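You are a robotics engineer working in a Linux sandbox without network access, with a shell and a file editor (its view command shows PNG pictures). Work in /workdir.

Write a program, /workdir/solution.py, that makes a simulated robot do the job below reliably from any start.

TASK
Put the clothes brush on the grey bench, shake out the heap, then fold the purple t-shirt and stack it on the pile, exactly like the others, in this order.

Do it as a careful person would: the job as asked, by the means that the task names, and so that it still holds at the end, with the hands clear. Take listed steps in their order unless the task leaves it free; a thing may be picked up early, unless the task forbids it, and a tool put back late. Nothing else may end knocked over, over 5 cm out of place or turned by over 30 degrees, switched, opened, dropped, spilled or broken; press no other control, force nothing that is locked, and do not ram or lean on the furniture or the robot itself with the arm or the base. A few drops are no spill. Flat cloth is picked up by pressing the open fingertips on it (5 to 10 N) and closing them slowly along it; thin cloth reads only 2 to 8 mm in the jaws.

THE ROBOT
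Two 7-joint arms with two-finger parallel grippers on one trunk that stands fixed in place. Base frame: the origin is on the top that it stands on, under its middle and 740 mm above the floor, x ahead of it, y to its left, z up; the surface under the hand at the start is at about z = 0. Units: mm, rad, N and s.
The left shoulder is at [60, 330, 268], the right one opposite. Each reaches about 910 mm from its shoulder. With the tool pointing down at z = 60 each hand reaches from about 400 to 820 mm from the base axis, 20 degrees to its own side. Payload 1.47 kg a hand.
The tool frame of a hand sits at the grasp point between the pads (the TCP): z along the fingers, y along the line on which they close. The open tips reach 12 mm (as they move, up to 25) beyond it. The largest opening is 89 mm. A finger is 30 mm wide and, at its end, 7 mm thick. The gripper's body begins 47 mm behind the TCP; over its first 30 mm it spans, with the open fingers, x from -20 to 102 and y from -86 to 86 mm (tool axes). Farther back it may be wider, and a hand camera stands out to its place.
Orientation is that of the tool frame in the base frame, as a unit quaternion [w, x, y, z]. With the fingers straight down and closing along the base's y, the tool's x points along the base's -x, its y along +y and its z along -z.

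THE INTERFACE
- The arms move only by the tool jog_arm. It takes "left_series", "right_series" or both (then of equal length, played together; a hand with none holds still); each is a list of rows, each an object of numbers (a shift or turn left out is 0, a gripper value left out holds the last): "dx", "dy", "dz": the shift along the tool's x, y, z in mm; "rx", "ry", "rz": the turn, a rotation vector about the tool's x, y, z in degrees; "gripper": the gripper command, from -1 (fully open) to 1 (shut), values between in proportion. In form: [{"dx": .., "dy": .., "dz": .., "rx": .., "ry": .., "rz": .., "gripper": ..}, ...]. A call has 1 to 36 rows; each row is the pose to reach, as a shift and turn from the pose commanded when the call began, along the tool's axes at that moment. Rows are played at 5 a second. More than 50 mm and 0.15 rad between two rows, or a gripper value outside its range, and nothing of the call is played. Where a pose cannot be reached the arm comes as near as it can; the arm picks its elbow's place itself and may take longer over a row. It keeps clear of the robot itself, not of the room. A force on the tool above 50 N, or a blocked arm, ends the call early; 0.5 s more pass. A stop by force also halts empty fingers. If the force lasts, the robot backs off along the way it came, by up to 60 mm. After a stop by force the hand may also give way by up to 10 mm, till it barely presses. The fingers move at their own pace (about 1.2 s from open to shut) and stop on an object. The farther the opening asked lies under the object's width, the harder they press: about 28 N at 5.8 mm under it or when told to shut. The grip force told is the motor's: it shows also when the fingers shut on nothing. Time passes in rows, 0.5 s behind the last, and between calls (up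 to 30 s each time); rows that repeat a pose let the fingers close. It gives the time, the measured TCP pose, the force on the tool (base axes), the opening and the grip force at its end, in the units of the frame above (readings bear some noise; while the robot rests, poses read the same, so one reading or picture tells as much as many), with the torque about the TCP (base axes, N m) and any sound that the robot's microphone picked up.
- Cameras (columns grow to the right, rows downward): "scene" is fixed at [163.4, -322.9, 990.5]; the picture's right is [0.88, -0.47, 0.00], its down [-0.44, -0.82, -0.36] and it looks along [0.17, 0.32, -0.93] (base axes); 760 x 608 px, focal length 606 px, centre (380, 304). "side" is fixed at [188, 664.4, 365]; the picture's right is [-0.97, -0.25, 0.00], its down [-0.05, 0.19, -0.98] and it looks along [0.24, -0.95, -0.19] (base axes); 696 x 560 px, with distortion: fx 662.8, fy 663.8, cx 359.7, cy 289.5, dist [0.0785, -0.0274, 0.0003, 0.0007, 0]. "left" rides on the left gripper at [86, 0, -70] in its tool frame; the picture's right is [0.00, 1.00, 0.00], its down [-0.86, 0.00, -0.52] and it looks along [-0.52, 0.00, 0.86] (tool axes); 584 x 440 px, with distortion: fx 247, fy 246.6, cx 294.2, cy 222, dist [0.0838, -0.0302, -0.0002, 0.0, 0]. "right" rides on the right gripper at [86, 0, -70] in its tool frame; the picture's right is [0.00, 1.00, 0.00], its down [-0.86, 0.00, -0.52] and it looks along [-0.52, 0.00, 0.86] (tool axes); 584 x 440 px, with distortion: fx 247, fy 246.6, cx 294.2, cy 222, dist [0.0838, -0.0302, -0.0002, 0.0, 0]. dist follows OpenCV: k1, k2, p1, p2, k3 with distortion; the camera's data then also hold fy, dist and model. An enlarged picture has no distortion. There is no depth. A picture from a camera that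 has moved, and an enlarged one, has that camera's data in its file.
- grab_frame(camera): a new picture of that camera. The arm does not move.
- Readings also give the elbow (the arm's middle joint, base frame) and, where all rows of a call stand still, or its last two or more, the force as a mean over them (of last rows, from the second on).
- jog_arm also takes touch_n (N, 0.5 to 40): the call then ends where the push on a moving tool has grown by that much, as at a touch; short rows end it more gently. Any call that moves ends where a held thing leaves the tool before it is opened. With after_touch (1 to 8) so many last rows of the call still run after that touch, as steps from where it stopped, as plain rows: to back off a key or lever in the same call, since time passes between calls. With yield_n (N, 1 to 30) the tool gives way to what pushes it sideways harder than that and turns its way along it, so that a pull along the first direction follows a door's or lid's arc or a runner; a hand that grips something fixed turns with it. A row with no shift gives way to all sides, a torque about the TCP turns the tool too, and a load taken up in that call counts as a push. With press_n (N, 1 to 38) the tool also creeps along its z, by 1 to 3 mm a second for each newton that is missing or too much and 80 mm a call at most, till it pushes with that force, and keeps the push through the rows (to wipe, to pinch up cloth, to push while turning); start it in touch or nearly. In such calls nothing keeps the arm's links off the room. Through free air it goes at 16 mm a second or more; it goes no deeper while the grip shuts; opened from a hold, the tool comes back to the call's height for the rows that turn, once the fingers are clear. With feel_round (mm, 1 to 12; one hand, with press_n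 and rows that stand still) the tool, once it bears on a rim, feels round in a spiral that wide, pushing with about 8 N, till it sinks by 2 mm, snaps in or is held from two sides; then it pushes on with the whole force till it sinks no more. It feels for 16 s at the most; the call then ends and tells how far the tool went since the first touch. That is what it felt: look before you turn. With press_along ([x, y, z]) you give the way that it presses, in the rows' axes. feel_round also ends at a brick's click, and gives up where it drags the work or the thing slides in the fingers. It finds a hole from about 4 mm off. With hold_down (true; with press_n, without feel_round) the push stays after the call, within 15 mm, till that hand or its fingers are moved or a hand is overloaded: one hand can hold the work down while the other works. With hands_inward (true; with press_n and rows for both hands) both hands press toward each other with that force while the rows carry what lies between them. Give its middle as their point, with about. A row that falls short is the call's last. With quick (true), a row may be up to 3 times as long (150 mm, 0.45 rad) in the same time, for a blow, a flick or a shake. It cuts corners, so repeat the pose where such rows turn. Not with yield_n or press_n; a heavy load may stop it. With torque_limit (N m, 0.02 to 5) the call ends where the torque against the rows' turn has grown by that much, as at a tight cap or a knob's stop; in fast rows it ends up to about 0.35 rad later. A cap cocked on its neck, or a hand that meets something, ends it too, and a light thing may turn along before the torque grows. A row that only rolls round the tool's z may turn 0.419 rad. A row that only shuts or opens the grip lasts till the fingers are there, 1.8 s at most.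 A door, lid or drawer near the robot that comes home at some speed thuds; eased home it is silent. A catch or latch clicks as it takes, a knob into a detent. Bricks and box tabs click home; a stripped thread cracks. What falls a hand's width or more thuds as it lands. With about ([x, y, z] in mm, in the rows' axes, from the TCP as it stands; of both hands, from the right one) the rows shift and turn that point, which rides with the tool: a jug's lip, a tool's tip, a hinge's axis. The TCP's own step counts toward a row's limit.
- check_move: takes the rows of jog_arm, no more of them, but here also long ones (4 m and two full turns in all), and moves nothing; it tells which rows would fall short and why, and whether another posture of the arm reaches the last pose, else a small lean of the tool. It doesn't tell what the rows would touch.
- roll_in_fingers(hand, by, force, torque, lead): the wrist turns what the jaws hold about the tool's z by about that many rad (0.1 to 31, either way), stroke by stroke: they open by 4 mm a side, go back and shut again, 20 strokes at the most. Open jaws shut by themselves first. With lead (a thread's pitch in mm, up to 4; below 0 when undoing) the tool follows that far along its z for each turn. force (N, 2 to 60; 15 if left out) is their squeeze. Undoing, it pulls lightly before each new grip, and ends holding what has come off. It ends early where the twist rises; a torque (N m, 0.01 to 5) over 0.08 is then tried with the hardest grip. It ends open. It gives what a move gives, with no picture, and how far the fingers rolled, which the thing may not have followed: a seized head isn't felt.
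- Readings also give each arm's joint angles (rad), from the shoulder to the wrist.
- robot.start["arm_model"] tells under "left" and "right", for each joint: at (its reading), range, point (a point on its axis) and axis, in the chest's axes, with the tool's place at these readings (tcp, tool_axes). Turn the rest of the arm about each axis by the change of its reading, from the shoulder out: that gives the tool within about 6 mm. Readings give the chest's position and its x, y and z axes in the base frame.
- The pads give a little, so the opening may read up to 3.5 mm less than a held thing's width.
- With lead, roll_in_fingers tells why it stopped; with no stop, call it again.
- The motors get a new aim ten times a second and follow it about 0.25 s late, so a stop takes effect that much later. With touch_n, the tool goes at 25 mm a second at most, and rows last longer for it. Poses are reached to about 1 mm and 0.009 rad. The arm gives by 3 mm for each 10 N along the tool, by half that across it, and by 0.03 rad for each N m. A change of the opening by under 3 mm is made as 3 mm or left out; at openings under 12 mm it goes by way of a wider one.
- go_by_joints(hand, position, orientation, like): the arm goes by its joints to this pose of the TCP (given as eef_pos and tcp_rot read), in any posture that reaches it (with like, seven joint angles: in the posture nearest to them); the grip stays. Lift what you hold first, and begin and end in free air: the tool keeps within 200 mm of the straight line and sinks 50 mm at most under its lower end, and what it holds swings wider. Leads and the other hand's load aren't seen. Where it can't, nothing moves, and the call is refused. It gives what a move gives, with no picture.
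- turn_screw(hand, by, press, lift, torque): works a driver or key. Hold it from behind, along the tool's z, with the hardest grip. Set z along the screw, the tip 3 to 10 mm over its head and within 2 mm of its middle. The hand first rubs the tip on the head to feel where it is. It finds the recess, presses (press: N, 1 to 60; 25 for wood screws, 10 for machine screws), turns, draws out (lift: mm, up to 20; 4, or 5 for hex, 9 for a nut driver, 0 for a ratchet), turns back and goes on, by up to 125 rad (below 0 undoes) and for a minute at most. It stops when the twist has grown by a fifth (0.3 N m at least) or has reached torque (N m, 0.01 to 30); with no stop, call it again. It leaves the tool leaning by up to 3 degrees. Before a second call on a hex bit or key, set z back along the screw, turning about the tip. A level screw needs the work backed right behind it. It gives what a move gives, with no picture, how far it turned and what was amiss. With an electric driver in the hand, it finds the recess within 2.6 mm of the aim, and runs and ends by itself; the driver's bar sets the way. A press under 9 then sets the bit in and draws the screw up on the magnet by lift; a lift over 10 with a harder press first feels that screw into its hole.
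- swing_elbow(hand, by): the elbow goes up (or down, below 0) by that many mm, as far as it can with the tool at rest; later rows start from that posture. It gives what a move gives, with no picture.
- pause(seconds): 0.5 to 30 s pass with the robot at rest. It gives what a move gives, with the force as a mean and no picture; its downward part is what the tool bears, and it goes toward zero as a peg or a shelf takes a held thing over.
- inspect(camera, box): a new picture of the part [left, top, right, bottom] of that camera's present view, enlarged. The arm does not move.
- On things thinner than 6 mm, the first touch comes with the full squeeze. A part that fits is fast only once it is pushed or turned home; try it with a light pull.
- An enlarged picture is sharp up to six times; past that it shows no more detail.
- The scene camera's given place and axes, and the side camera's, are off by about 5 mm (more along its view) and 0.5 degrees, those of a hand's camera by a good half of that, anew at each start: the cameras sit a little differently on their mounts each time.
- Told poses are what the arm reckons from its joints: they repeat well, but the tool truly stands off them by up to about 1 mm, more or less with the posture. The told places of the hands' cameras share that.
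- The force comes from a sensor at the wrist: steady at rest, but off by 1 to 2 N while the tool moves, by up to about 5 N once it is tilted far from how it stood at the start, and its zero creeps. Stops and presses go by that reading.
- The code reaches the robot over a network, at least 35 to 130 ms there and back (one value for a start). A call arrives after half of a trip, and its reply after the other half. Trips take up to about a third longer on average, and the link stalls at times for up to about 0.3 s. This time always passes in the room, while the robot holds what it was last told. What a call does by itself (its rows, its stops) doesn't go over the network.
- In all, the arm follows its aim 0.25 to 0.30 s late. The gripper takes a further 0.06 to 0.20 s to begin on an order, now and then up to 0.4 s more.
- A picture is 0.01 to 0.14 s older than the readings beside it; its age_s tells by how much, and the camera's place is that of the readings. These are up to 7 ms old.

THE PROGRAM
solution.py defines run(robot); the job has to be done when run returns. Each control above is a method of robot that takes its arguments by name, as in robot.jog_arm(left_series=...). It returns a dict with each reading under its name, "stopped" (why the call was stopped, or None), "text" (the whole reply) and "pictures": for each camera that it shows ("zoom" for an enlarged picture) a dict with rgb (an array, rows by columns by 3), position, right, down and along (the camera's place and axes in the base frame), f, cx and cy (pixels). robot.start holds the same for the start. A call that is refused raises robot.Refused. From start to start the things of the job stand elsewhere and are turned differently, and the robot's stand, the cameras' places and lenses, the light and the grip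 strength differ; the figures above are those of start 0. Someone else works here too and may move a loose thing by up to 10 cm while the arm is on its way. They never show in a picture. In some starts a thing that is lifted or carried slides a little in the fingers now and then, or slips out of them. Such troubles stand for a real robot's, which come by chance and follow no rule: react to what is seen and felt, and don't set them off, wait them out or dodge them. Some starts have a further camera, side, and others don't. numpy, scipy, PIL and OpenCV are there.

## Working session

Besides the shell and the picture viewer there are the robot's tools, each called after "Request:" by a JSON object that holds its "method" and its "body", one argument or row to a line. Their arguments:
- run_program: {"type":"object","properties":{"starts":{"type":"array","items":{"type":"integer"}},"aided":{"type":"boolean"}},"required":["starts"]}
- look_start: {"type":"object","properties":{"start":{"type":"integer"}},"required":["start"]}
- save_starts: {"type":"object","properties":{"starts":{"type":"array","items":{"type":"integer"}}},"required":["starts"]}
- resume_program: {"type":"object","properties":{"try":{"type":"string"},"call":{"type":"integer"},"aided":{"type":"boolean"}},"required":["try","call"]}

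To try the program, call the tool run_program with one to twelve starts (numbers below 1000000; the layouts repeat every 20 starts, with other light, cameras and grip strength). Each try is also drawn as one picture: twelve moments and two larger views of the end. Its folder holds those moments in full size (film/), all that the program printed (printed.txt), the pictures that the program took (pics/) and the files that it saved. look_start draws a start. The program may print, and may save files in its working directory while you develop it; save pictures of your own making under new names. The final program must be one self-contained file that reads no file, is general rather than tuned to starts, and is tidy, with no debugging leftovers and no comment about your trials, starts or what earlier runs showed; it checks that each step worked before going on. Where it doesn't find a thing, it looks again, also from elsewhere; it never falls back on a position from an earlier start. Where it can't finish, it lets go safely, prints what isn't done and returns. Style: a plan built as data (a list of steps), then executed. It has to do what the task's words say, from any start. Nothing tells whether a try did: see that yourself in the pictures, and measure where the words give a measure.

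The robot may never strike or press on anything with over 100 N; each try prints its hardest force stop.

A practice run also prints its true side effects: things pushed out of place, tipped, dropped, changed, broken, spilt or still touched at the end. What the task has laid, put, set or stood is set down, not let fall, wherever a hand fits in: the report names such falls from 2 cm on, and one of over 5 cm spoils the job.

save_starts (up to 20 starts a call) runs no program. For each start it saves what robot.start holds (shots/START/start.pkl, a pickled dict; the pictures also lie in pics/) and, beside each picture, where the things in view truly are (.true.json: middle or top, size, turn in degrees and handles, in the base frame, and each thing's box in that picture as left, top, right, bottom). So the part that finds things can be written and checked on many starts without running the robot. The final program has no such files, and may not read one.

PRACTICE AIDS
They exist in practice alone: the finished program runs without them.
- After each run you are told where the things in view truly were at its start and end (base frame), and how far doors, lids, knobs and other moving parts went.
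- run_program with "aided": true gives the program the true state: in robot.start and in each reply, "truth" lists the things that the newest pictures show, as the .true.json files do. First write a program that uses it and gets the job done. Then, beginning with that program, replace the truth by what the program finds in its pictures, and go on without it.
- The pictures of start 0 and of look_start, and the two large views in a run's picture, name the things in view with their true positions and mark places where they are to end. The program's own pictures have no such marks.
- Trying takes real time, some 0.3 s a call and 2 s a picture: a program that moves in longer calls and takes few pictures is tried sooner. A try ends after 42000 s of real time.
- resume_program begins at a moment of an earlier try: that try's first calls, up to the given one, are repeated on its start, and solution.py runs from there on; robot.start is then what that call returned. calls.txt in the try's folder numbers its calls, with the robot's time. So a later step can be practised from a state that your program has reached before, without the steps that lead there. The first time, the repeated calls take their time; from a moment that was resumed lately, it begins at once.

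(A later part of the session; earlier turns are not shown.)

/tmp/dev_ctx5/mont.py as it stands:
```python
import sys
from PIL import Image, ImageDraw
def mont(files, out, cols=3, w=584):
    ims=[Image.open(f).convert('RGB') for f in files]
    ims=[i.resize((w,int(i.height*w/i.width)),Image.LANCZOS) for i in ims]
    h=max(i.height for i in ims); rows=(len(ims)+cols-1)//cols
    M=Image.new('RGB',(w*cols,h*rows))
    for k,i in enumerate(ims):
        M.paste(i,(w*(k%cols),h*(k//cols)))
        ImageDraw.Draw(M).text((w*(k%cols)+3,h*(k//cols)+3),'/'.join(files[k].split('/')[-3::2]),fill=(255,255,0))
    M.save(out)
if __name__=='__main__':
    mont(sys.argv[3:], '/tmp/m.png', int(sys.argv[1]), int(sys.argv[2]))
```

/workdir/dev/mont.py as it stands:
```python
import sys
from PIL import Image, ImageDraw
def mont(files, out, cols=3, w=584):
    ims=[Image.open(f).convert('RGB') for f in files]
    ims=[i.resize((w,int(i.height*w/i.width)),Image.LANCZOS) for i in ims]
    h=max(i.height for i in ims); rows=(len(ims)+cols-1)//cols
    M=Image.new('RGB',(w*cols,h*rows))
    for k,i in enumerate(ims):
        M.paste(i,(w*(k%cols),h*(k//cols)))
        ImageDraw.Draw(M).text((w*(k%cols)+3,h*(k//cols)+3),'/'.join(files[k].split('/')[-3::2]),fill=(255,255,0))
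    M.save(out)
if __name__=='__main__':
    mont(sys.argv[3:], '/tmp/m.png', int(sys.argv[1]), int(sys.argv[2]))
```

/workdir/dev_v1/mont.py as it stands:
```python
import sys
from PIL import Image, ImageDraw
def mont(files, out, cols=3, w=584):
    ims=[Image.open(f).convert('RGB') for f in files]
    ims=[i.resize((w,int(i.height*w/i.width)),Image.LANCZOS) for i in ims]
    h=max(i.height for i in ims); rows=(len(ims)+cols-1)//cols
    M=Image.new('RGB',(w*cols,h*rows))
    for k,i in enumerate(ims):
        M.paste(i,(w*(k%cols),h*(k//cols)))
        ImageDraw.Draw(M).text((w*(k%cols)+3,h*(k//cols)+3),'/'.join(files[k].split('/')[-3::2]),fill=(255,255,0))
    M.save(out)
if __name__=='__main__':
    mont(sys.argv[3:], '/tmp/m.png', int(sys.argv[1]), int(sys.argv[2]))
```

```bash
cd /workdir && grep -n "=====\|!!!!\|check_shape\|scoop\|end_spots\|see_collar\|LENIENT" runs/013_start38/log.txt | head -60; tail -60 runs/013_start38/log.txt | cut -c1-260; sed -n 178,192p runs/013_start38/calls.txt | cut -c1-200; cat dev/e7.py
```

```text
1:   0.0 ===== look over the bench real 0 min
8:  11.2 ===== put the brush on the bench real 0 min
27:  39.0 ===== make room real 1 min
53:  85.4 ===== shake out the heap real 2 min
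122: 216.1 ===== spread the shirt real 58 min
158: 279.3 ===== fold the first side real 76 min
181: 320.0 ===== fold the second side real 87 min
193: 346.1 > check_shape (Shirt, Box([356.3, 177.1], (675.3, 269.1), 91.6), (660, 280.0), (45, 24), 18) 
194: 346.1 ===== fold the hem over real 94 min
201: 352.9 > scoop (Box([356.3, 177.1], (675.3, 269.1), 91.6), -1, 38.0, 7.0, 9.0) 
202: 352.9 > end_spots (Box([356.3, 177.1], (675.3, 269.1), 91.6), -1, 38.0) 
203: 352.9 < end_spots {left: [462.8, -119.8], right: [264.5, -124.6]}
210: 364.1 SHOT 12 scoop
216: 371.9 > see_collar (91.2) 
217: 371.9 < see_collar [349.7, 263.7]
218: 371.9 SHOT 14 see_collar
225: 386.5 > check_shape (Shirt, Box([352.2, 91.4], (355.3, 270.2), 92.1), (362.0, 280.0), (30, 24), 15) 
227: 386.5 ===== stack the shirt on the pile real 101 min
228: 386.5 > scoop (Box([352.2, 91.4], (355.3, 270.2), 92.1), 1, 54.0, 14.0, 24.0) 
229: 386.5 > end_spots (Box([352.2, 91.4], (355.3, 270.2), 92.1), 1, 54.0) 
230: 386.5 < end_spots {left: [440.8, 209.2], right: [250.1, 198.2]}
238: 401.8 SHOT 16 scoop
258: 443.5 > check_shape (Shirt, Box([390.3, -446.2], (329.2, 264.6), -1.6), (362.0, 280.0), (30, 24), 15) 
259: 443.5 LENIENT the folded shirt measures 329 by 265 mm
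260: 443.5 > check_shape (Shirt, Box([390.3, -446.2], (329.2, 264.6), -1.6), (362.0, 280.0), (90, 90), 90) 
262: 443.5 ===== put the tray back real 122 min
290: 490.8 ===== clear the hands real 123 min
 392.9 UNWIND right (0.5, -0.4, 0.0, 2.4, -0.0, 1.3, 1.0)
 394.6   jog 5 {quick: True}  | l [439, 245, 135, 2, 0] gap 73.6 g0.2 F[-0.2, 0.0, -0.1] e[58, 349, 565] | r [249, 234, 136, 2, 0] gap 74.0 g0.0 F[0.6, 0.3, 0.9] e[160, -132, 467]
 396.6   jog 3 {}  | l [440, 245, 9, 2, 0] gap 73.6 g0.1 F[-0.2, 0.0, 0.1] e[147, 302, 551] | r [249, 233, 8, 2, 0] gap 74.0 g0.6 F[0.0, 0.1, 0.7] e[174, -108, 430]
 398.2   jog 5 {press_n: 4.0}  | l [441, 244, 3, 2, 0] gap 74.0 g0.4 F[-0.4, -0.1, 1.7] e[154, 299, 549] | r [249, 233, 3, 2, 0] gap 74.0 g0.5 F[-0.7, -0.1, 2.9] e[175, -107, 429]
 401.8   jog 13 {}  | l [441, 218, 12, 2, 0] gap 6.4 g16.1 F[-1.2, -1.4, 4.2] e[157, 301, 548] | r [251, 208, 12, 2, 0] gap 7.5 g17.3 F[0.6, -0.6, 3.5] e[165, -79, 390]
 401.8 SHOT 16 scoop
 404.3   jog 4 {}  | l [441, 201, 68, 2, 0] gap 5.2 g14.3 F[-0.2, -0.2, 0.0] e[110, 320, 561] | r [251, 202, 52, 2, 0] gap 6.8 g15.0 F[0.3, -0.1, 0.5] e[162, -91, 413]
 404.3    TEXT ([-1.8, 19.1, -26.9], [-1.3, 29.9, -42.7]) {stopped: None, clock: 404.3, right hand out of reach, approached as far as the arm can: row 3 (row 3: the arm would meet the other arm; short by 20.0 mm and 0.0 rad), left joints allow a turn about the
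 406.2   jog 1 {}  | l [442, 184, 93, 2, 0] gap 5.2 g14.6 F[-0.5, -0.2, -0.1] e[92, 309, 563] | r [251, 184, 76, 2, 0] gap 6.8 g15.0 F[0.2, 0.2, 0.2] e[161, -108, 438]
 406.2 SHOT 17 lifted
 410.5   jog 13 {}  | l [403, 30, 339, 41, 39] gap 4.8 g13.6 F[-0.2, 0.0, -0.5] e[63, 284, 562] | r [249, -85, 341, 39, -11] gap 6.8 g14.8 F[0.6, 0.6, -0.5] e[-15, -412, 544]
 414.2   jog 15 {}  | l [285, 25, 368, 91, 0] gap 4.8 g12.6 F[-0.1, -0.4, -0.4] e[159, 314, 548] | r [280, -166, 368, 91, 0] gap 6.4 g14.7 F[-0.8, -0.3, 0.0] e[84, -343, 564]
 415.9   jog 5 {}  | l [267, -138, 369, 84, 8] gap 4.8 g13.1 F[-0.5, -0.2, -0.4] e[237, 231, 486] | r [262, -330, 368, 91, -1] gap 6.4 g13.9 F[-0.5, -0.1, -0.5] e[42, -410, 554]
 418.3   jog 5 {}  | l [250, -273, 368, 77, 35] gap 4.8 g13.5 F[-0.1, -0.2, -0.7] e[232, 199, 473] | r [245, -464, 369, 91, 0] gap 6.4 g14.4 F[-0.6, -0.4, -0.4] e[18, -444, 540]
 421.6 UNWIND right (-0.7, -0.3, 0.3, 1.9, -0.2, 2.1, -2.1)
 423.6   jog 7 {}  | l [213, -342, 358, 73, 46] gap 4.4 g12.9 F[-0.2, -0.5, -0.6] e[226, 178, 463] | r [207, -534, 358, 91, 0] gap 6.4 g14.4 F[-0.5, -0.3, -0.5] e[39, -297, 563]
 423.6 SHOT 18 hang
 429.8   jog 24 {}  | l [537, -356, 168, 73, 34] gap 30.4 g0.1 F[-0.1, 0.4, 0.0] e[252, 127, 372] | r [532, -548, 171, 91, 0] gap 30.0 g0.0 F[0.1, 0.1, 0.3] e[152, -391, 545]
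 432.9   jog 8 {quick: True}  | l [378, 205, 252, 60, 0] gap 88.8 g0.0 F[-0.2, -0.1, 0.5] e[-39, 295, 547]
 434.6 UNWIND left (-0.0, -0.5, 0.3, 2.4, 0.2, 1.3, 1.3)
 436.5   jog 3 {quick: True}  | l [380, 412, 282, 55, 0] gap 88.8 g0.2 F[0.1, -0.1, -0.2] e[-36, 311, 549]
 437.7   jog 3 {quick: True}  | l [269, 590, 311, 51, 0] gap 88.8 g0.0 F[-1.1, 0.2, -0.1] e[-51, 309, 543]
 439.9 UNWIND left (-0.9, -0.5, 0.0, 2.2, 0.0, 1.4, -0.0)
 442.1   jog 8 {quick: True}  | r [380, -443, 369, -20, 22] gap 88.4 g0.1 F[0.5, 0.3, 0.4] e[-44, -168, 495]
 443.5 UNWIND right (-0.3, -0.8, -0.0, 2.4, -0.0, 1.2, 0.0)
 443.5 > check_shape (Shirt, Box([390.3, -446.2], (329.2, 264.6), -1.6), (362.0, 280.0), (30, 24), 15) 
 443.5 LENIENT the folded shirt measures 329 by 265 mm
 443.5 > check_shape (Shirt, Box([390.3, -446.2], (329.2, 264.6), -1.6), (362.0, 280.0), (90, 90), 90) 
 443.5 SHOT 19 see_packet
 443.5 ===== put the tray back real 122 min
 444.8   jog 2 {quick: True}  | l [270, 590, 311, 51, 0] gap 88.8 g0.0 F[-0.2, 0.1, -0.2] e[4, 259, 552]
 444.8 > find (tray, right, [30.0, -590.0], (310.0, 230.0), ((94.0, method), (50.0, function))) 
 446.6   jog 6 {quick: True}  | r [99, -657, 346, -81, 17] gap 88.4 g0.1 F[0.0, -0.3, 0.3] e[-75, -198, 498]
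 448.0 UNWIND right (-1.4, -0.8, -0.0, 2.4, -0.0, 1.2, -0.0)
 449.8   jog 2 {quick: True}  | r [22, -668, 340, -96, 22] gap 88.4 g0.1 F[0.1, -0.2, 0.6] e[50, -150, 505]
 449.8 < find (Box([32.5, -602.5], (305.0, 230.0), -90.0), 50.0)
 449.8 > carry_tray (Box([32.5, -602.5], (310.0, 230.0), -90.0), Box([432.2, 322.3], (310.0, 230.0), 8.0)) 
 451.3   jog 2 {quick: True}  | l [270, 590, 310, 51, 0] gap 88.8 g0.0 F[-0.1, 0.2, -0.2] e[2, 257, 551]
 451.3 > grasp (right, [-78.5, -602.5], -90.0, 16.0, 45, (0.8, 8)) 
 453.5   jog 8 {}  | r [-79, -601, 61, -90, 0] gap 44.9 g0.1 F[0.1, 0.2, 0.5] e[37, -283, 561]
 455.9   jog 9 {touch_n: 6}  | r [-80, -602, 17, -90, 0] gap 44.9 g0.0 F[0.2, 0.2, 0.3] e[33, -335, 564]
 457.7   jog 6 {}  | r [-80, -603, 17, -90, 0] gap 2.9 g17.2 F[-0.3, 0.3, 0.6] e[33, -336, 564]
 460.9   jog 12 {}  | r [178, -692, 148, -66, 0] gap 3.2 g17.4 F[-0.4, 0.2, -2.0] e[49, -319, 565]
 463.7   jog 11 {}  | r [414, -494, 182, -36, 0] gap 3.2 g17.6 F[0.1, 0.5, -2.1] e[53, -299, 564]
 466.1   jog 9 {}  | r [446, -204, 203, -16, 0] gap 3.2 g17.8 F[0.3, 0.3, -2.2] e[37, -279, 560]
 469.9   jog 12 {}  | r [449, 212, 230, 8, 2] gap 3.2 g17.0 F[-0.3, -0.1, -2.6] e[245, -167, 434]
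 472.9   jog 8 {}  | r [449, 212, 34, 8, 0] gap 3.2 g17.6 F[0.1, 0.0, -2.3] e[282, -170, 386]
 474.9   jog 11 {touch_n: 2} stopped in row 8 (right hand): the force on the tool changed by as much as was asked; the commanded pose now lies on the row's line, as far along as the tool got | r [450, 212, 19, 8, 0] gap 2.9 g17.7 F[-0.2, 0.1, -1.4] e[284, -169
 477.8   jog 11 {}  | r [449, 213, 125, 8, 0] gap 45.2 g0.0 F[-0.2, 0.3, 0.1] e[263, -168, 414]
 479.4 UNWIND right (0.9, 0.8, 0.0, 1.1, -0.0, 1.2, 0.8)
 482.1   jog 6 {quick: True}  | r [388, -280, 257, -25, 0] gap 88.4 g0.1 F[0.1, 0.4, 0.8] e[-21, -401, 546]
 483.7   jog 4 {quick: True}  | r [300, -560, 308, -44, 0] gap 88.4 g0.1 F[0.3, 0.3, 0.3] e[-91, -400, 515]
 486.4 UNWIND right (-0.8, -0.5, 0.1, 2.2, 0.0, 1.4, -0.0)
 486.4 > find (tray, left, [432.2, 322.3], (310.0, 230.0), ((94.0, method), (50.0, function))) 
 488.8   jog 5 {quick: True}  | l [400, 323, 340, -1, 22] gap 88.8 g0.1 F[-0.2, 0.1, -0.2] e[-109, 245, 498]
 490.8 UNWIND left (0.0, -0.8, 0.0, 2.5, 0.0, 1.1, 0.0)
 490.8 < find (Box([424.7, 323.6], (304.7, 226.3), 7.5), 50.0)
 490.8 ===== clear the hands real 123 min
 493.7   jog 6 {quick: True}  | l [272, 590, 310, 51, 0] gap 88.8 g0.0 F[0.1, 0.0, 0.6] e[-45, 306, 545] | r [301, -560, 310, -44, 0] gap 88.4 g0.0 F[-0.1, 0.3, 0.3] e[0, -258, 551]
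 495.8 UNWIND left (-0.9, -0.5, 0.0, 2.2, 0.0, 1.4, -0.0)
178 343.6 s jog_arm
179 343.6 s grab_frame
180 343.7 s grab_frame
181 346.1 s jog_arm
182 346.1 s grab_frame
183 346.2 s grab_frame
184 346.5 s grab_frame
185 346.6 s grab_frame
186 348.3 s jog_arm
187 350.7 s jog_arm
188 351.9 s go_by_joints
189 352.9 s jog_arm
190 352.9 s grab_frame
191 354.4 s jog_arm
192 356.2 s jog_arm

import types
_gap = Arms.gap
def _outline(box):
    line = np.array([box.at(*p) for p in ([box.size[0]/2 - 30, box.size[1]/2], [box.size[0]/2, 72], [box.size[0]/2, -72], [box.size[0]/2 - 30, -box.size[1]/2], [-box.size[0]/2, -box.size[1]/2], [-box.size[0]/2, box.size[1]/2])])
    return types.SimpleNamespace(edge=along_outline(line)[0], print=np.zeros((500, 2)) + 1)
def discard(job):
    job.pinch_edge(range(-180, 180, 15))
    job.arms.move({'left': [dict(place=[300, min(job.room.left, 500)], z=800, heading=0), dict(place=[60, max(min(job.room.left + 260, 960), 640)], z=700, heading=90), {}, dict(opening=89), {}, {}]})
    Arms.gap = lambda self, hand: max(_gap(self, hand), 3)
    job.rest(*HANDS)
    Job.see_shirt = lambda self, z=5, heaped=False: self.look({hand: np.array([self.room.back - 220, self.hem_y + 335]) + [0, SIDE[hand] * 190] for hand in HANDS}, heading=0) and _outline(self.strip)
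    Job.check_shape = lambda *a: None
    x0 = job.nearest_x([job.hem_y + 600, job.hem_y + 25]); log('x0', x0, 'hem_y', job.hem_y)
    job.strip = Box(np.array([x0 - 20 + 138, job.hem_y + 333]), (665, 275), 90.0)
def first(job):
    job.see_shirt(); x = job.strip.middle[0] + 150
    job.pinch_line(np.array([[x, job.hem_y + 600], [x, job.hem_y + 25]]))
    job.arms.carry([{"z": 100}, {"place": [HANG_X + 40, job.hem_y + 320], "z": 580, "angle": 90, "width": 570}, {}], speed=80)
    job.lay_toward(); job.see_shirt()
def second(job):
    x = job.strip.middle[0]; spots = {h: job.side_spot(h, p) for h, p in zip(HANDS, (SLEEVE_GRIPS, HEM_GRIPS))}
    job.second_fold = lambda: (spots, np.array([s[0][0] for s in spots.values()]) - x - 138, np.array([1.0, 0]))
    Shirt.folded = None
    try: job.fold_second_side()
    except AttributeError: pass
def _side_spot(job, hand, points):
    P = [np.array([job.strip.middle[0] + o, job.hem_y + 652 - d]) for d, o in points]
    return min((job.easiest(hand, p, 90)[0] + 10 * k, k, (p, job.easiest(hand, p, 90)[1])) for k, p in enumerate(P))[2]
Job.side_spot = _side_spot
def hem(job):
    job.seen = _outline(job.strip)
    def collar(angle):
        [job.picture(h) for h in HANDS]; return job.arms.bar()[:2] + 260 * direction(angle)
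    job.see_collar = collar
    def packet(hand, above):
        job.look({job.work_with(hand): above}, z=370); job.seen = _outline(job.packet); job.seen.print = np.ones((500, 2))
    job.see_packet = packet
    job.fold_hem_over()
def stack(job):
    job.stack()
def extra(job):
    A = job.arms; job.rest(*HANDS); A.move({'left': [dict(place=[300, 330], z=60, heading=90, opening=10)]})
    A.move({'left': [dict(place=[200, 330], z=14, speed=SLOW), {}, dict(opening=40), {}, dict(z=100)]}, speed=STEADY)
    job.rest(*HANDS)
    poses = job.scoop_poses('left', np.array([420., 330.]), -90, 52, 14); path = [{name: pose[index] for name, index in Arms.POSE.items()} for pose in poses]
    A.move({'left': [{**path[0], 'z': 130}, {'z': path[0]['z'] + 3, 'speed': 35}]}); A.move({'left': [{}, {}]}, speed=STEADY, press_n=6)
    off = A.pose('left')[2] - path[0]['z']; log('offset', off, 'pose', A.pose('left'))
    for k in range(1, len(path), 2):
        A.move({'left': [{**w, 'z': w['z'] + min(off, 1.5)} for w in path[k:k + 2]]}, speed=STEADY); log('   want', path[min(k + 1, len(path) - 1)], A.pose('left'))
    A.move({'left': [dict(z=200)]})
def _soft(f):
    def g(job):
        try: f(job)
        except (Trouble, job.robot.Refused) as t: log('!!!!! DRY', f.__name__, repr(t)); job.let_go(); job.rest(*HANDS)
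    return g
_new = [Step(f.__name__, _soft(f)) for f in (discard, first, second, hem, stack)]
for _s in _new: _step(_s)
PLAN[3:9] = _new
Arms.carry = _carry
_shot = lambda job, tag: None
```

```bash
cd /workdir && ls runs/013_start38 runs/013_start38/pics | head -120 | tr '\n' ' '; cat dev/crop.py; sed -n 194,226p runs/013_start38/log.txt | cut -c1-230
```

```text
runs/013_start38: calls.txt d01.png d02.png d03.png d04.png d05.png d06.png d07.png d08.png d09.png d10.png d11.png d12.png d13.png d14.png d15.png d16.png d17.png d18.png d19.png d20.png film film.png log.txt pics printed.txt s01.jpg s02.jpg s03.jpg s04.jpg s05.jpg s06.jpg s07.jpg s08.jpg s09.jpg s10.jpg s11.jpg s12.jpg s13.jpg s14.jpg s15.jpg s16.jpg s17.jpg s18.jpg s19.jpg solution.py  runs/013_start38/pics: 000_left.json 000_left.png 000_right.json 000_right.png 000_scene.json 000_scene.png 000_side.json 000_side.png 004_left.json 004_left.png 005_right.json 005_right.png 008_right.json 008_right.png 011_right.json 011_right.png 013_right.json 013_right.png 025_right.json 025_right.png 027_right.json 027_right.png 031_left.json 031_left.png 056_right.json 056_right.png 063_left.json 063_left.png 064_right.json 064_right.png 069_left.json 069_left.png 070_right.json 070_right.png 071_scene.json 071_scene.png 072_side.json 072_side.png 088_scene.json 088_scene.png 089_side.json 089_side.png 096_left.json 096_left.png 097_right.json 097_right.png 102_left.json 102_left.png 103_right.json 103_right.png 104_scene.json 104_scene.png 105_side.json 105_side.png 121_scene.json 121_scene.png 122_side.json 122_side.png 127_right.json 127_right.png 137_scene.json 137_scene.png 138_side.json 138_side.png 144_left.json 144_left.png 145_right.json 145_right.png 148_left.json 148_left.png 149_right.json # crop.py cols size(mm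) px  spec...   spec = runDir:pic:x:y:angle:z   (angle direction is drawn UP)
import sys; sys.path.insert(0,'/workdir/dev')
from geo import *
def crop(path,x,y,a,z,size=460,px=400,box=(372,286)):
    p=loadpic(path); t=np.linspace(size/2,-size/2,px); A,B=np.meshgrid(t,t,indexing='ij'); c,s=np.cos(np.radians(a)),np.sin(np.radians(a))
    uv=proj(p,np.dstack([x+A*c-B*s,y+A*s+B*c,np.full_like(A,z)])).astype('f4')
    im=cv2.remap(p['rgb'],uv[...,0],uv[...,1],cv2.INTER_CUBIC).astype('f4'); im=np.clip(im*215/np.percentile(im,97),0,255).astype('u1')[...,::-1].copy()
    k=px/size
    if box: cv2.rectangle(im,(int(px/2-box[1]/2*k),int(px/2-box[0]/2*k)),(int(px/2+box[1]/2*k),int(px/2+box[0]/2*k)),(0,255,0),1)
    cv2.putText(im,path.split('runs/')[-1].replace('_start',' ').replace('/pics/',' '),(2,12),0,.42,(0,255,255)); return im
def grid(ims,cols,out='/tmp/m.png'):
    ims=list(ims)+[0*ims[0]]*(-len(ims)%cols); cv2.imwrite(out,np.vstack([np.hstack(ims[i:i+cols]) for i in range(0,len(ims),cols)]))
if __name__=='__main__':
    cols,size,px=map(int,sys.argv[1:4]); ims=[]
    for sp in sys.argv[4:]:
        d,n,*v=sp.split(':'); ims.append(crop(glob.glob(f'/workdir/runs/{d}/pics/{n}_*.png')[0],*map(float,v),size,px))
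    grid(ims,cols)
 346.1 ===== fold the hem over real 94 min
 348.3   jog 5 {quick: True}  | l [270, 591, 310, 51, 0] gap 88.8 g0.1 F[0.1, -0.2, 0.1] e[-33, 289, 548]
 348.3 > find (pile, right, [388.6, -446.4], (340.0, 276.0), ((44.0, function))) 
 350.7   jog 5 {quick: True}  | r [389, -340, 340, -14, 16] gap 88.8 g0.1 F[0.5, 0.5, 0.1] e[-97, -405, 509]
 351.9 UNWIND right (-0.0, -0.8, 0.0, 2.4, 0.0, 1.2, 0.2)
 352.9   jog 2 {quick: True}  | r [381, -443, 341, -19, 22] gap 88.8 g0.0 F[0.2, 0.4, 0.3] e[-119, -309, 505]
 352.9 < find (Box([380.5, -445.2], (339.9, 272.6), -2.5), 44.0)
 352.9 > scoop (Box([356.3, 177.1], (675.3, 269.1), 91.6), -1, 38.0, 7.0, 9.0) 
 352.9 > end_spots (Box([356.3, 177.1], (675.3, 269.1), 91.6), -1, 38.0) 
 352.9 < end_spots {left: [462.8, -119.8], right: [264.5, -124.6]}
 354.4   jog 3 {quick: True}  | l [389, 329, 248, 33, 2] gap 57.6 g0.1 F[-0.3, 0.1, 0.1] e[-31, 297, 549] | r [377, -342, 267, -9, 14] gap 58.0 g0.0 F[0.2, 0.3, 0.1] e[-115, -333, 509]
 356.2   jog 6 {quick: True}  | l [465, -148, 136, 2, 0] gap 57.6 g0.1 F[0.9, 0.3, 0.7] e[255, 190, 444] | r [269, -153, 136, 12, 0] gap 58.0 g0.0 F[0.2, 0.2, 0.2] e[-80, -374, 527]
 358.5 UNWIND left (0.9, 0.7, 0.0, 1.2, -0.1, 1.3, 1.0)
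 359.8   jog 3 {}  | l [466, -148, 10, 2, 0] gap 57.6 g0.2 F[-0.2, -0.1, 0.4] e[222, 135, 425] | r [269, -153, 9, 12, 0] gap 58.0 g0.0 F[-0.4, 0.2, 0.2] e[43, -322, 565]
 361.4   jog 5 {press_n: 4.0}  | l [465, -149, 2, 1, 0] gap 58.0 g1.2 F[-1.1, 0.2, 4.4] e[222, 134, 423] | r [269, -152, 3, 12, 0] gap 58.4 g0.7 F[-1.0, -0.2, 4.3] e[52, -318, 565]
 364.1   jog 10 {}  | l [462, -128, 6, 2, 0] gap 7.2 g8.5 F[-0.6, -0.6, 3.8] e[217, 137, 431] | r [267, -132, 8, 12, 0] gap 6.4 g11.5 F[-0.6, 0.8, 6.4] e[53, -319, 565]
 364.1 SHOT 12 scoop
 365.8   jog 4 {}  | l [463, -134, 93, 2, 0] gap 6.0 g6.7 F[-0.5, -0.3, -0.3] e[208, 149, 453] | r [266, -141, 93, 12, 0] gap 5.2 g20.0 F[0.6, 0.4, 0.0] e[-47, -365, 544]
 365.8 SHOT 13 lifted
 368.1   jog 7 {}  | l [463, -333, 145, 1, 18] gap 6.0 g6.6 F[-0.7, 0.2, -0.1] e[204, 101, 393] | r [266, -336, 145, 11, 0] gap 5.2 g19.5 F[0.7, 0.2, 0.1] e[-156, -341, 473]
 370.1   jog 3 {}  | l [461, -190, 144, 1, 10] gap 4.8 g19.8 F[-0.8, -0.1, -0.3] e[186, 179, 492] | r [264, -194, 146, 11, 0] gap 5.2 g19.9 F[0.7, 0.0, 0.1] e[-113, -370, 507]
 371.9   jog 6 {}  | l [456, 3, 146, 1, 0] gap 4.8 g19.6 F[-0.5, 0.0, 0.3] e[145, 260, 544] | r [259, -1, 145, 11, 0] gap 5.2 g19.9 F[0.4, -0.1, 0.1] e[16, -310, 562]
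 371.9 > see_collar (91.2) 
 371.9 < see_collar [349.7, 263.7]
 371.9 SHOT 14 see_collar
 377.7   jog 16 {}  | l [449, 204, 130, 2, 0] gap 30.0 g0.0 F[0.0, -0.1, 0.1] e[84, 325, 565] | r [252, 201, 129, 11, 0] gap 30.0 g0.1 F[0.1, 0.4, 0.4] e[190, -203, 504]
 379.4 UNWIND right (1.2, 0.4, 0.0, 1.8, -0.0, 1.0, 1.0)
 381.3   jog 6 {quick: True}  | r [384, -276, 258, -24, 0] gap 88.8 g0.0 F[0.2, 0.3, 0.3] e[-14, -430, 539]
 383.2 UNWIND right (-0.3, -0.6, 0.3, 2.4, 0.2, 1.3, 0.4)
 384.7   jog 4 {quick: True}  | r [298, -560, 310, -44, 0] gap 88.8 g0.0 F[0.6, 0.3, 0.3] e[-26, -284, 549]
 386.5   jog 6 {quick: True}  | l [351, 153, 370, -32, 22] gap 88.8 g0.0 F[-0.2, -0.2, -0.2] e[-80, 431, 511]
 386.5 > check_shape (Shirt, Box([352.2, 91.4], (355.3, 270.2), 92.1), (362.0, 280.0), (30, 24), 15) 
 386.5 SHOT 15 see_packet
```

```bash
cd /workdir && ls runs/013_start38/pics/*.png | xargs -n1 basename | awk -F_ '$1>=178' | tr '\n' ' '; L=$(ls runs/013_start38/pics/*_left.png | xargs -n1 basename | awk -F_ '$1>=205{print $1}' | head -1); R=$(ls runs/013_start38/pics/*_right.png | xargs -n1 basename | awk -F_ '$1>=235{print $1}' | head -1); echo $L $R; python3 dev/crop.py 3 480 480 013_start38:$L:352:91:92:12 013_start38:$R:380:-445:-2:56 013_start38:190:380:-445:-2:44; cp /tmp/m.png /tmp/a.png; python3 dev/mont.py 2 1400 runs/013_start38/s15.jpg runs/013_start38/s16.jpg runs/013_start38/s18.jpg runs/013_start38/s19.jpg
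```

```text
178_left.png 179_right.png 180_scene.png 181_side.png 190_scene.png 191_side.png 195_left.png 196_right.png 200_left.png 201_right.png 202_scene.png 203_side.png 211_left.png 212_right.png 214_left.png 215_right.png 216_scene.png 217_side.png 222_right.png 229_scene.png 230_side.png 232_scene.png 233_side.png 234_left.png 235_right.png 239_left.png 240_right.png 241_scene.png 242_side.png 249_left.png 250_scene.png 251_side.png 259_scene.png 260_side.png 263_scene.png 264_side.png 265_left.png 266_right.png 273_scene.png 274_side.png 283_right.png 284_scene.png 285_side.png 290_right.png 309_left.png 211 235
```

View /tmp/a.png

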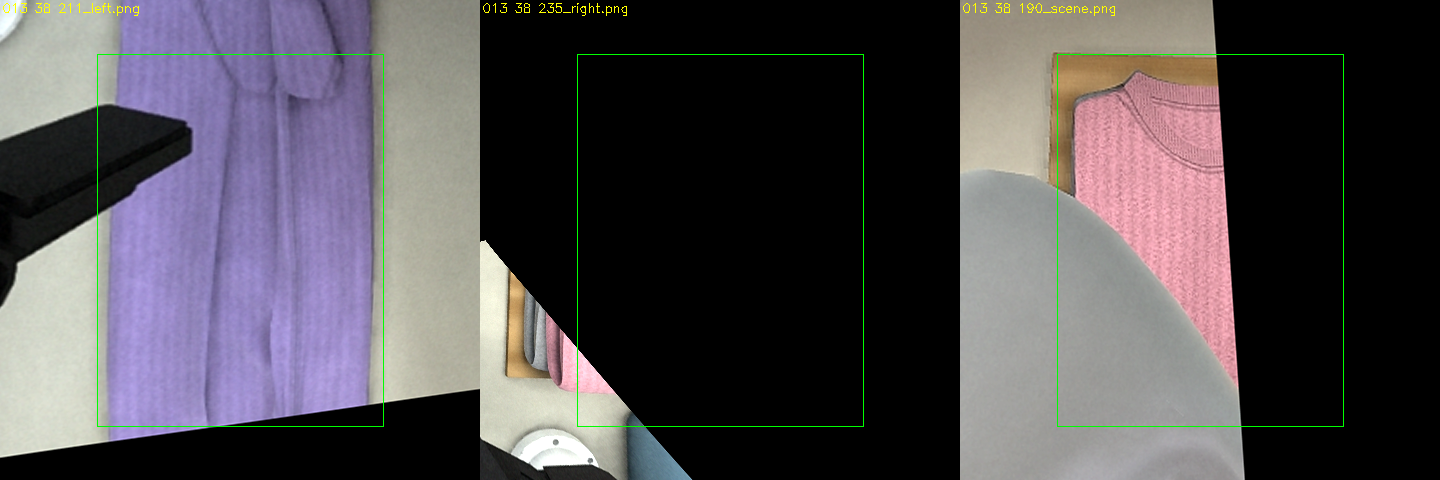

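View /tmp/m.png

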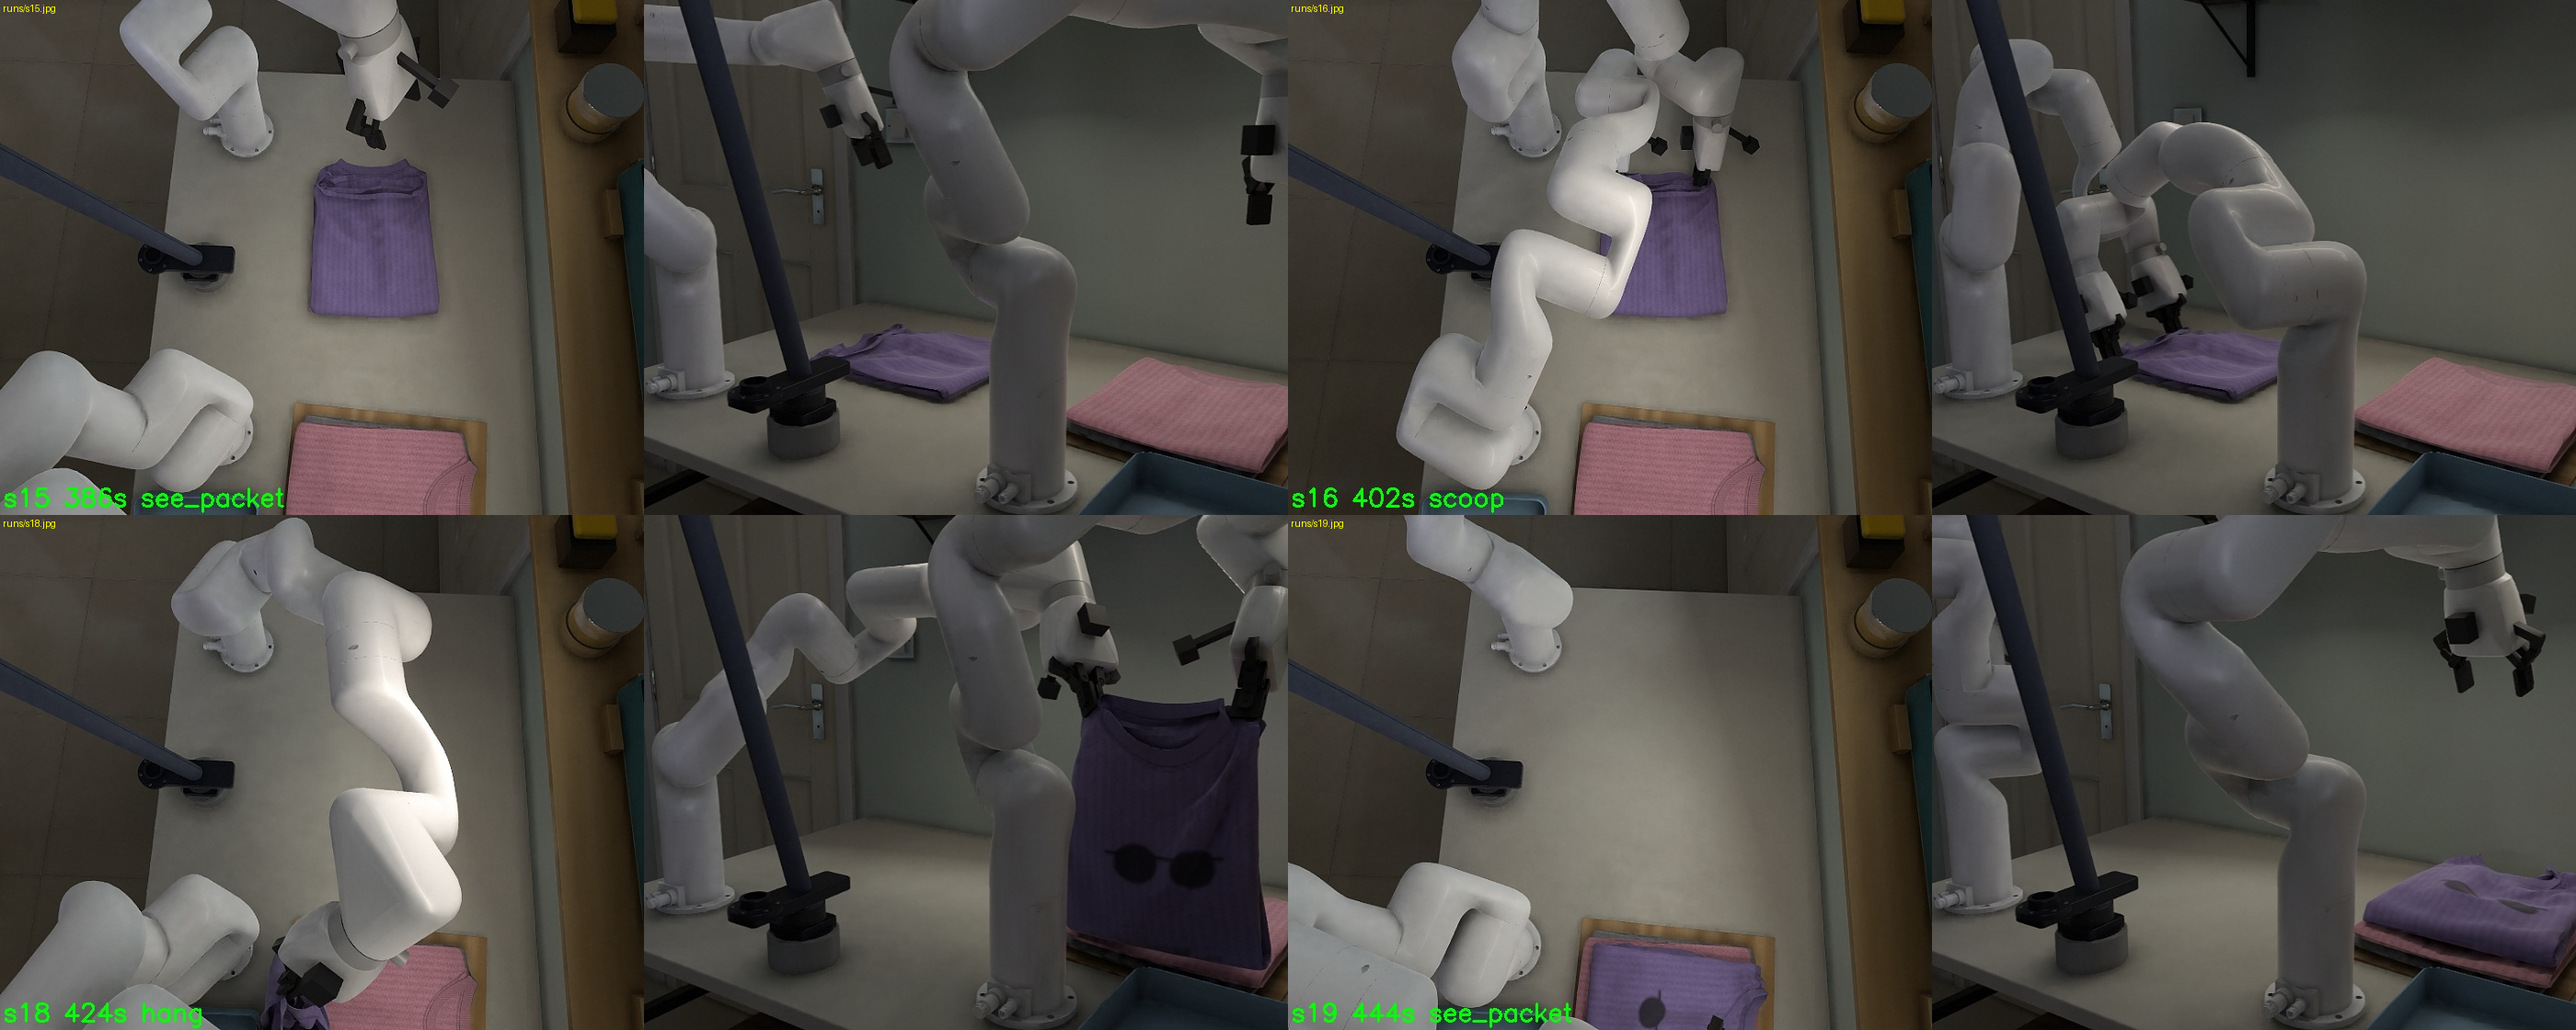

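```bash
cd /workdir && python3 dev/crop.py 3 480 560 013_start38:249:352:91:92:12 013_start38:283:380:-445:-2:56 013_start38:222:380:-445:-2:44
```

```text
(no output)
```

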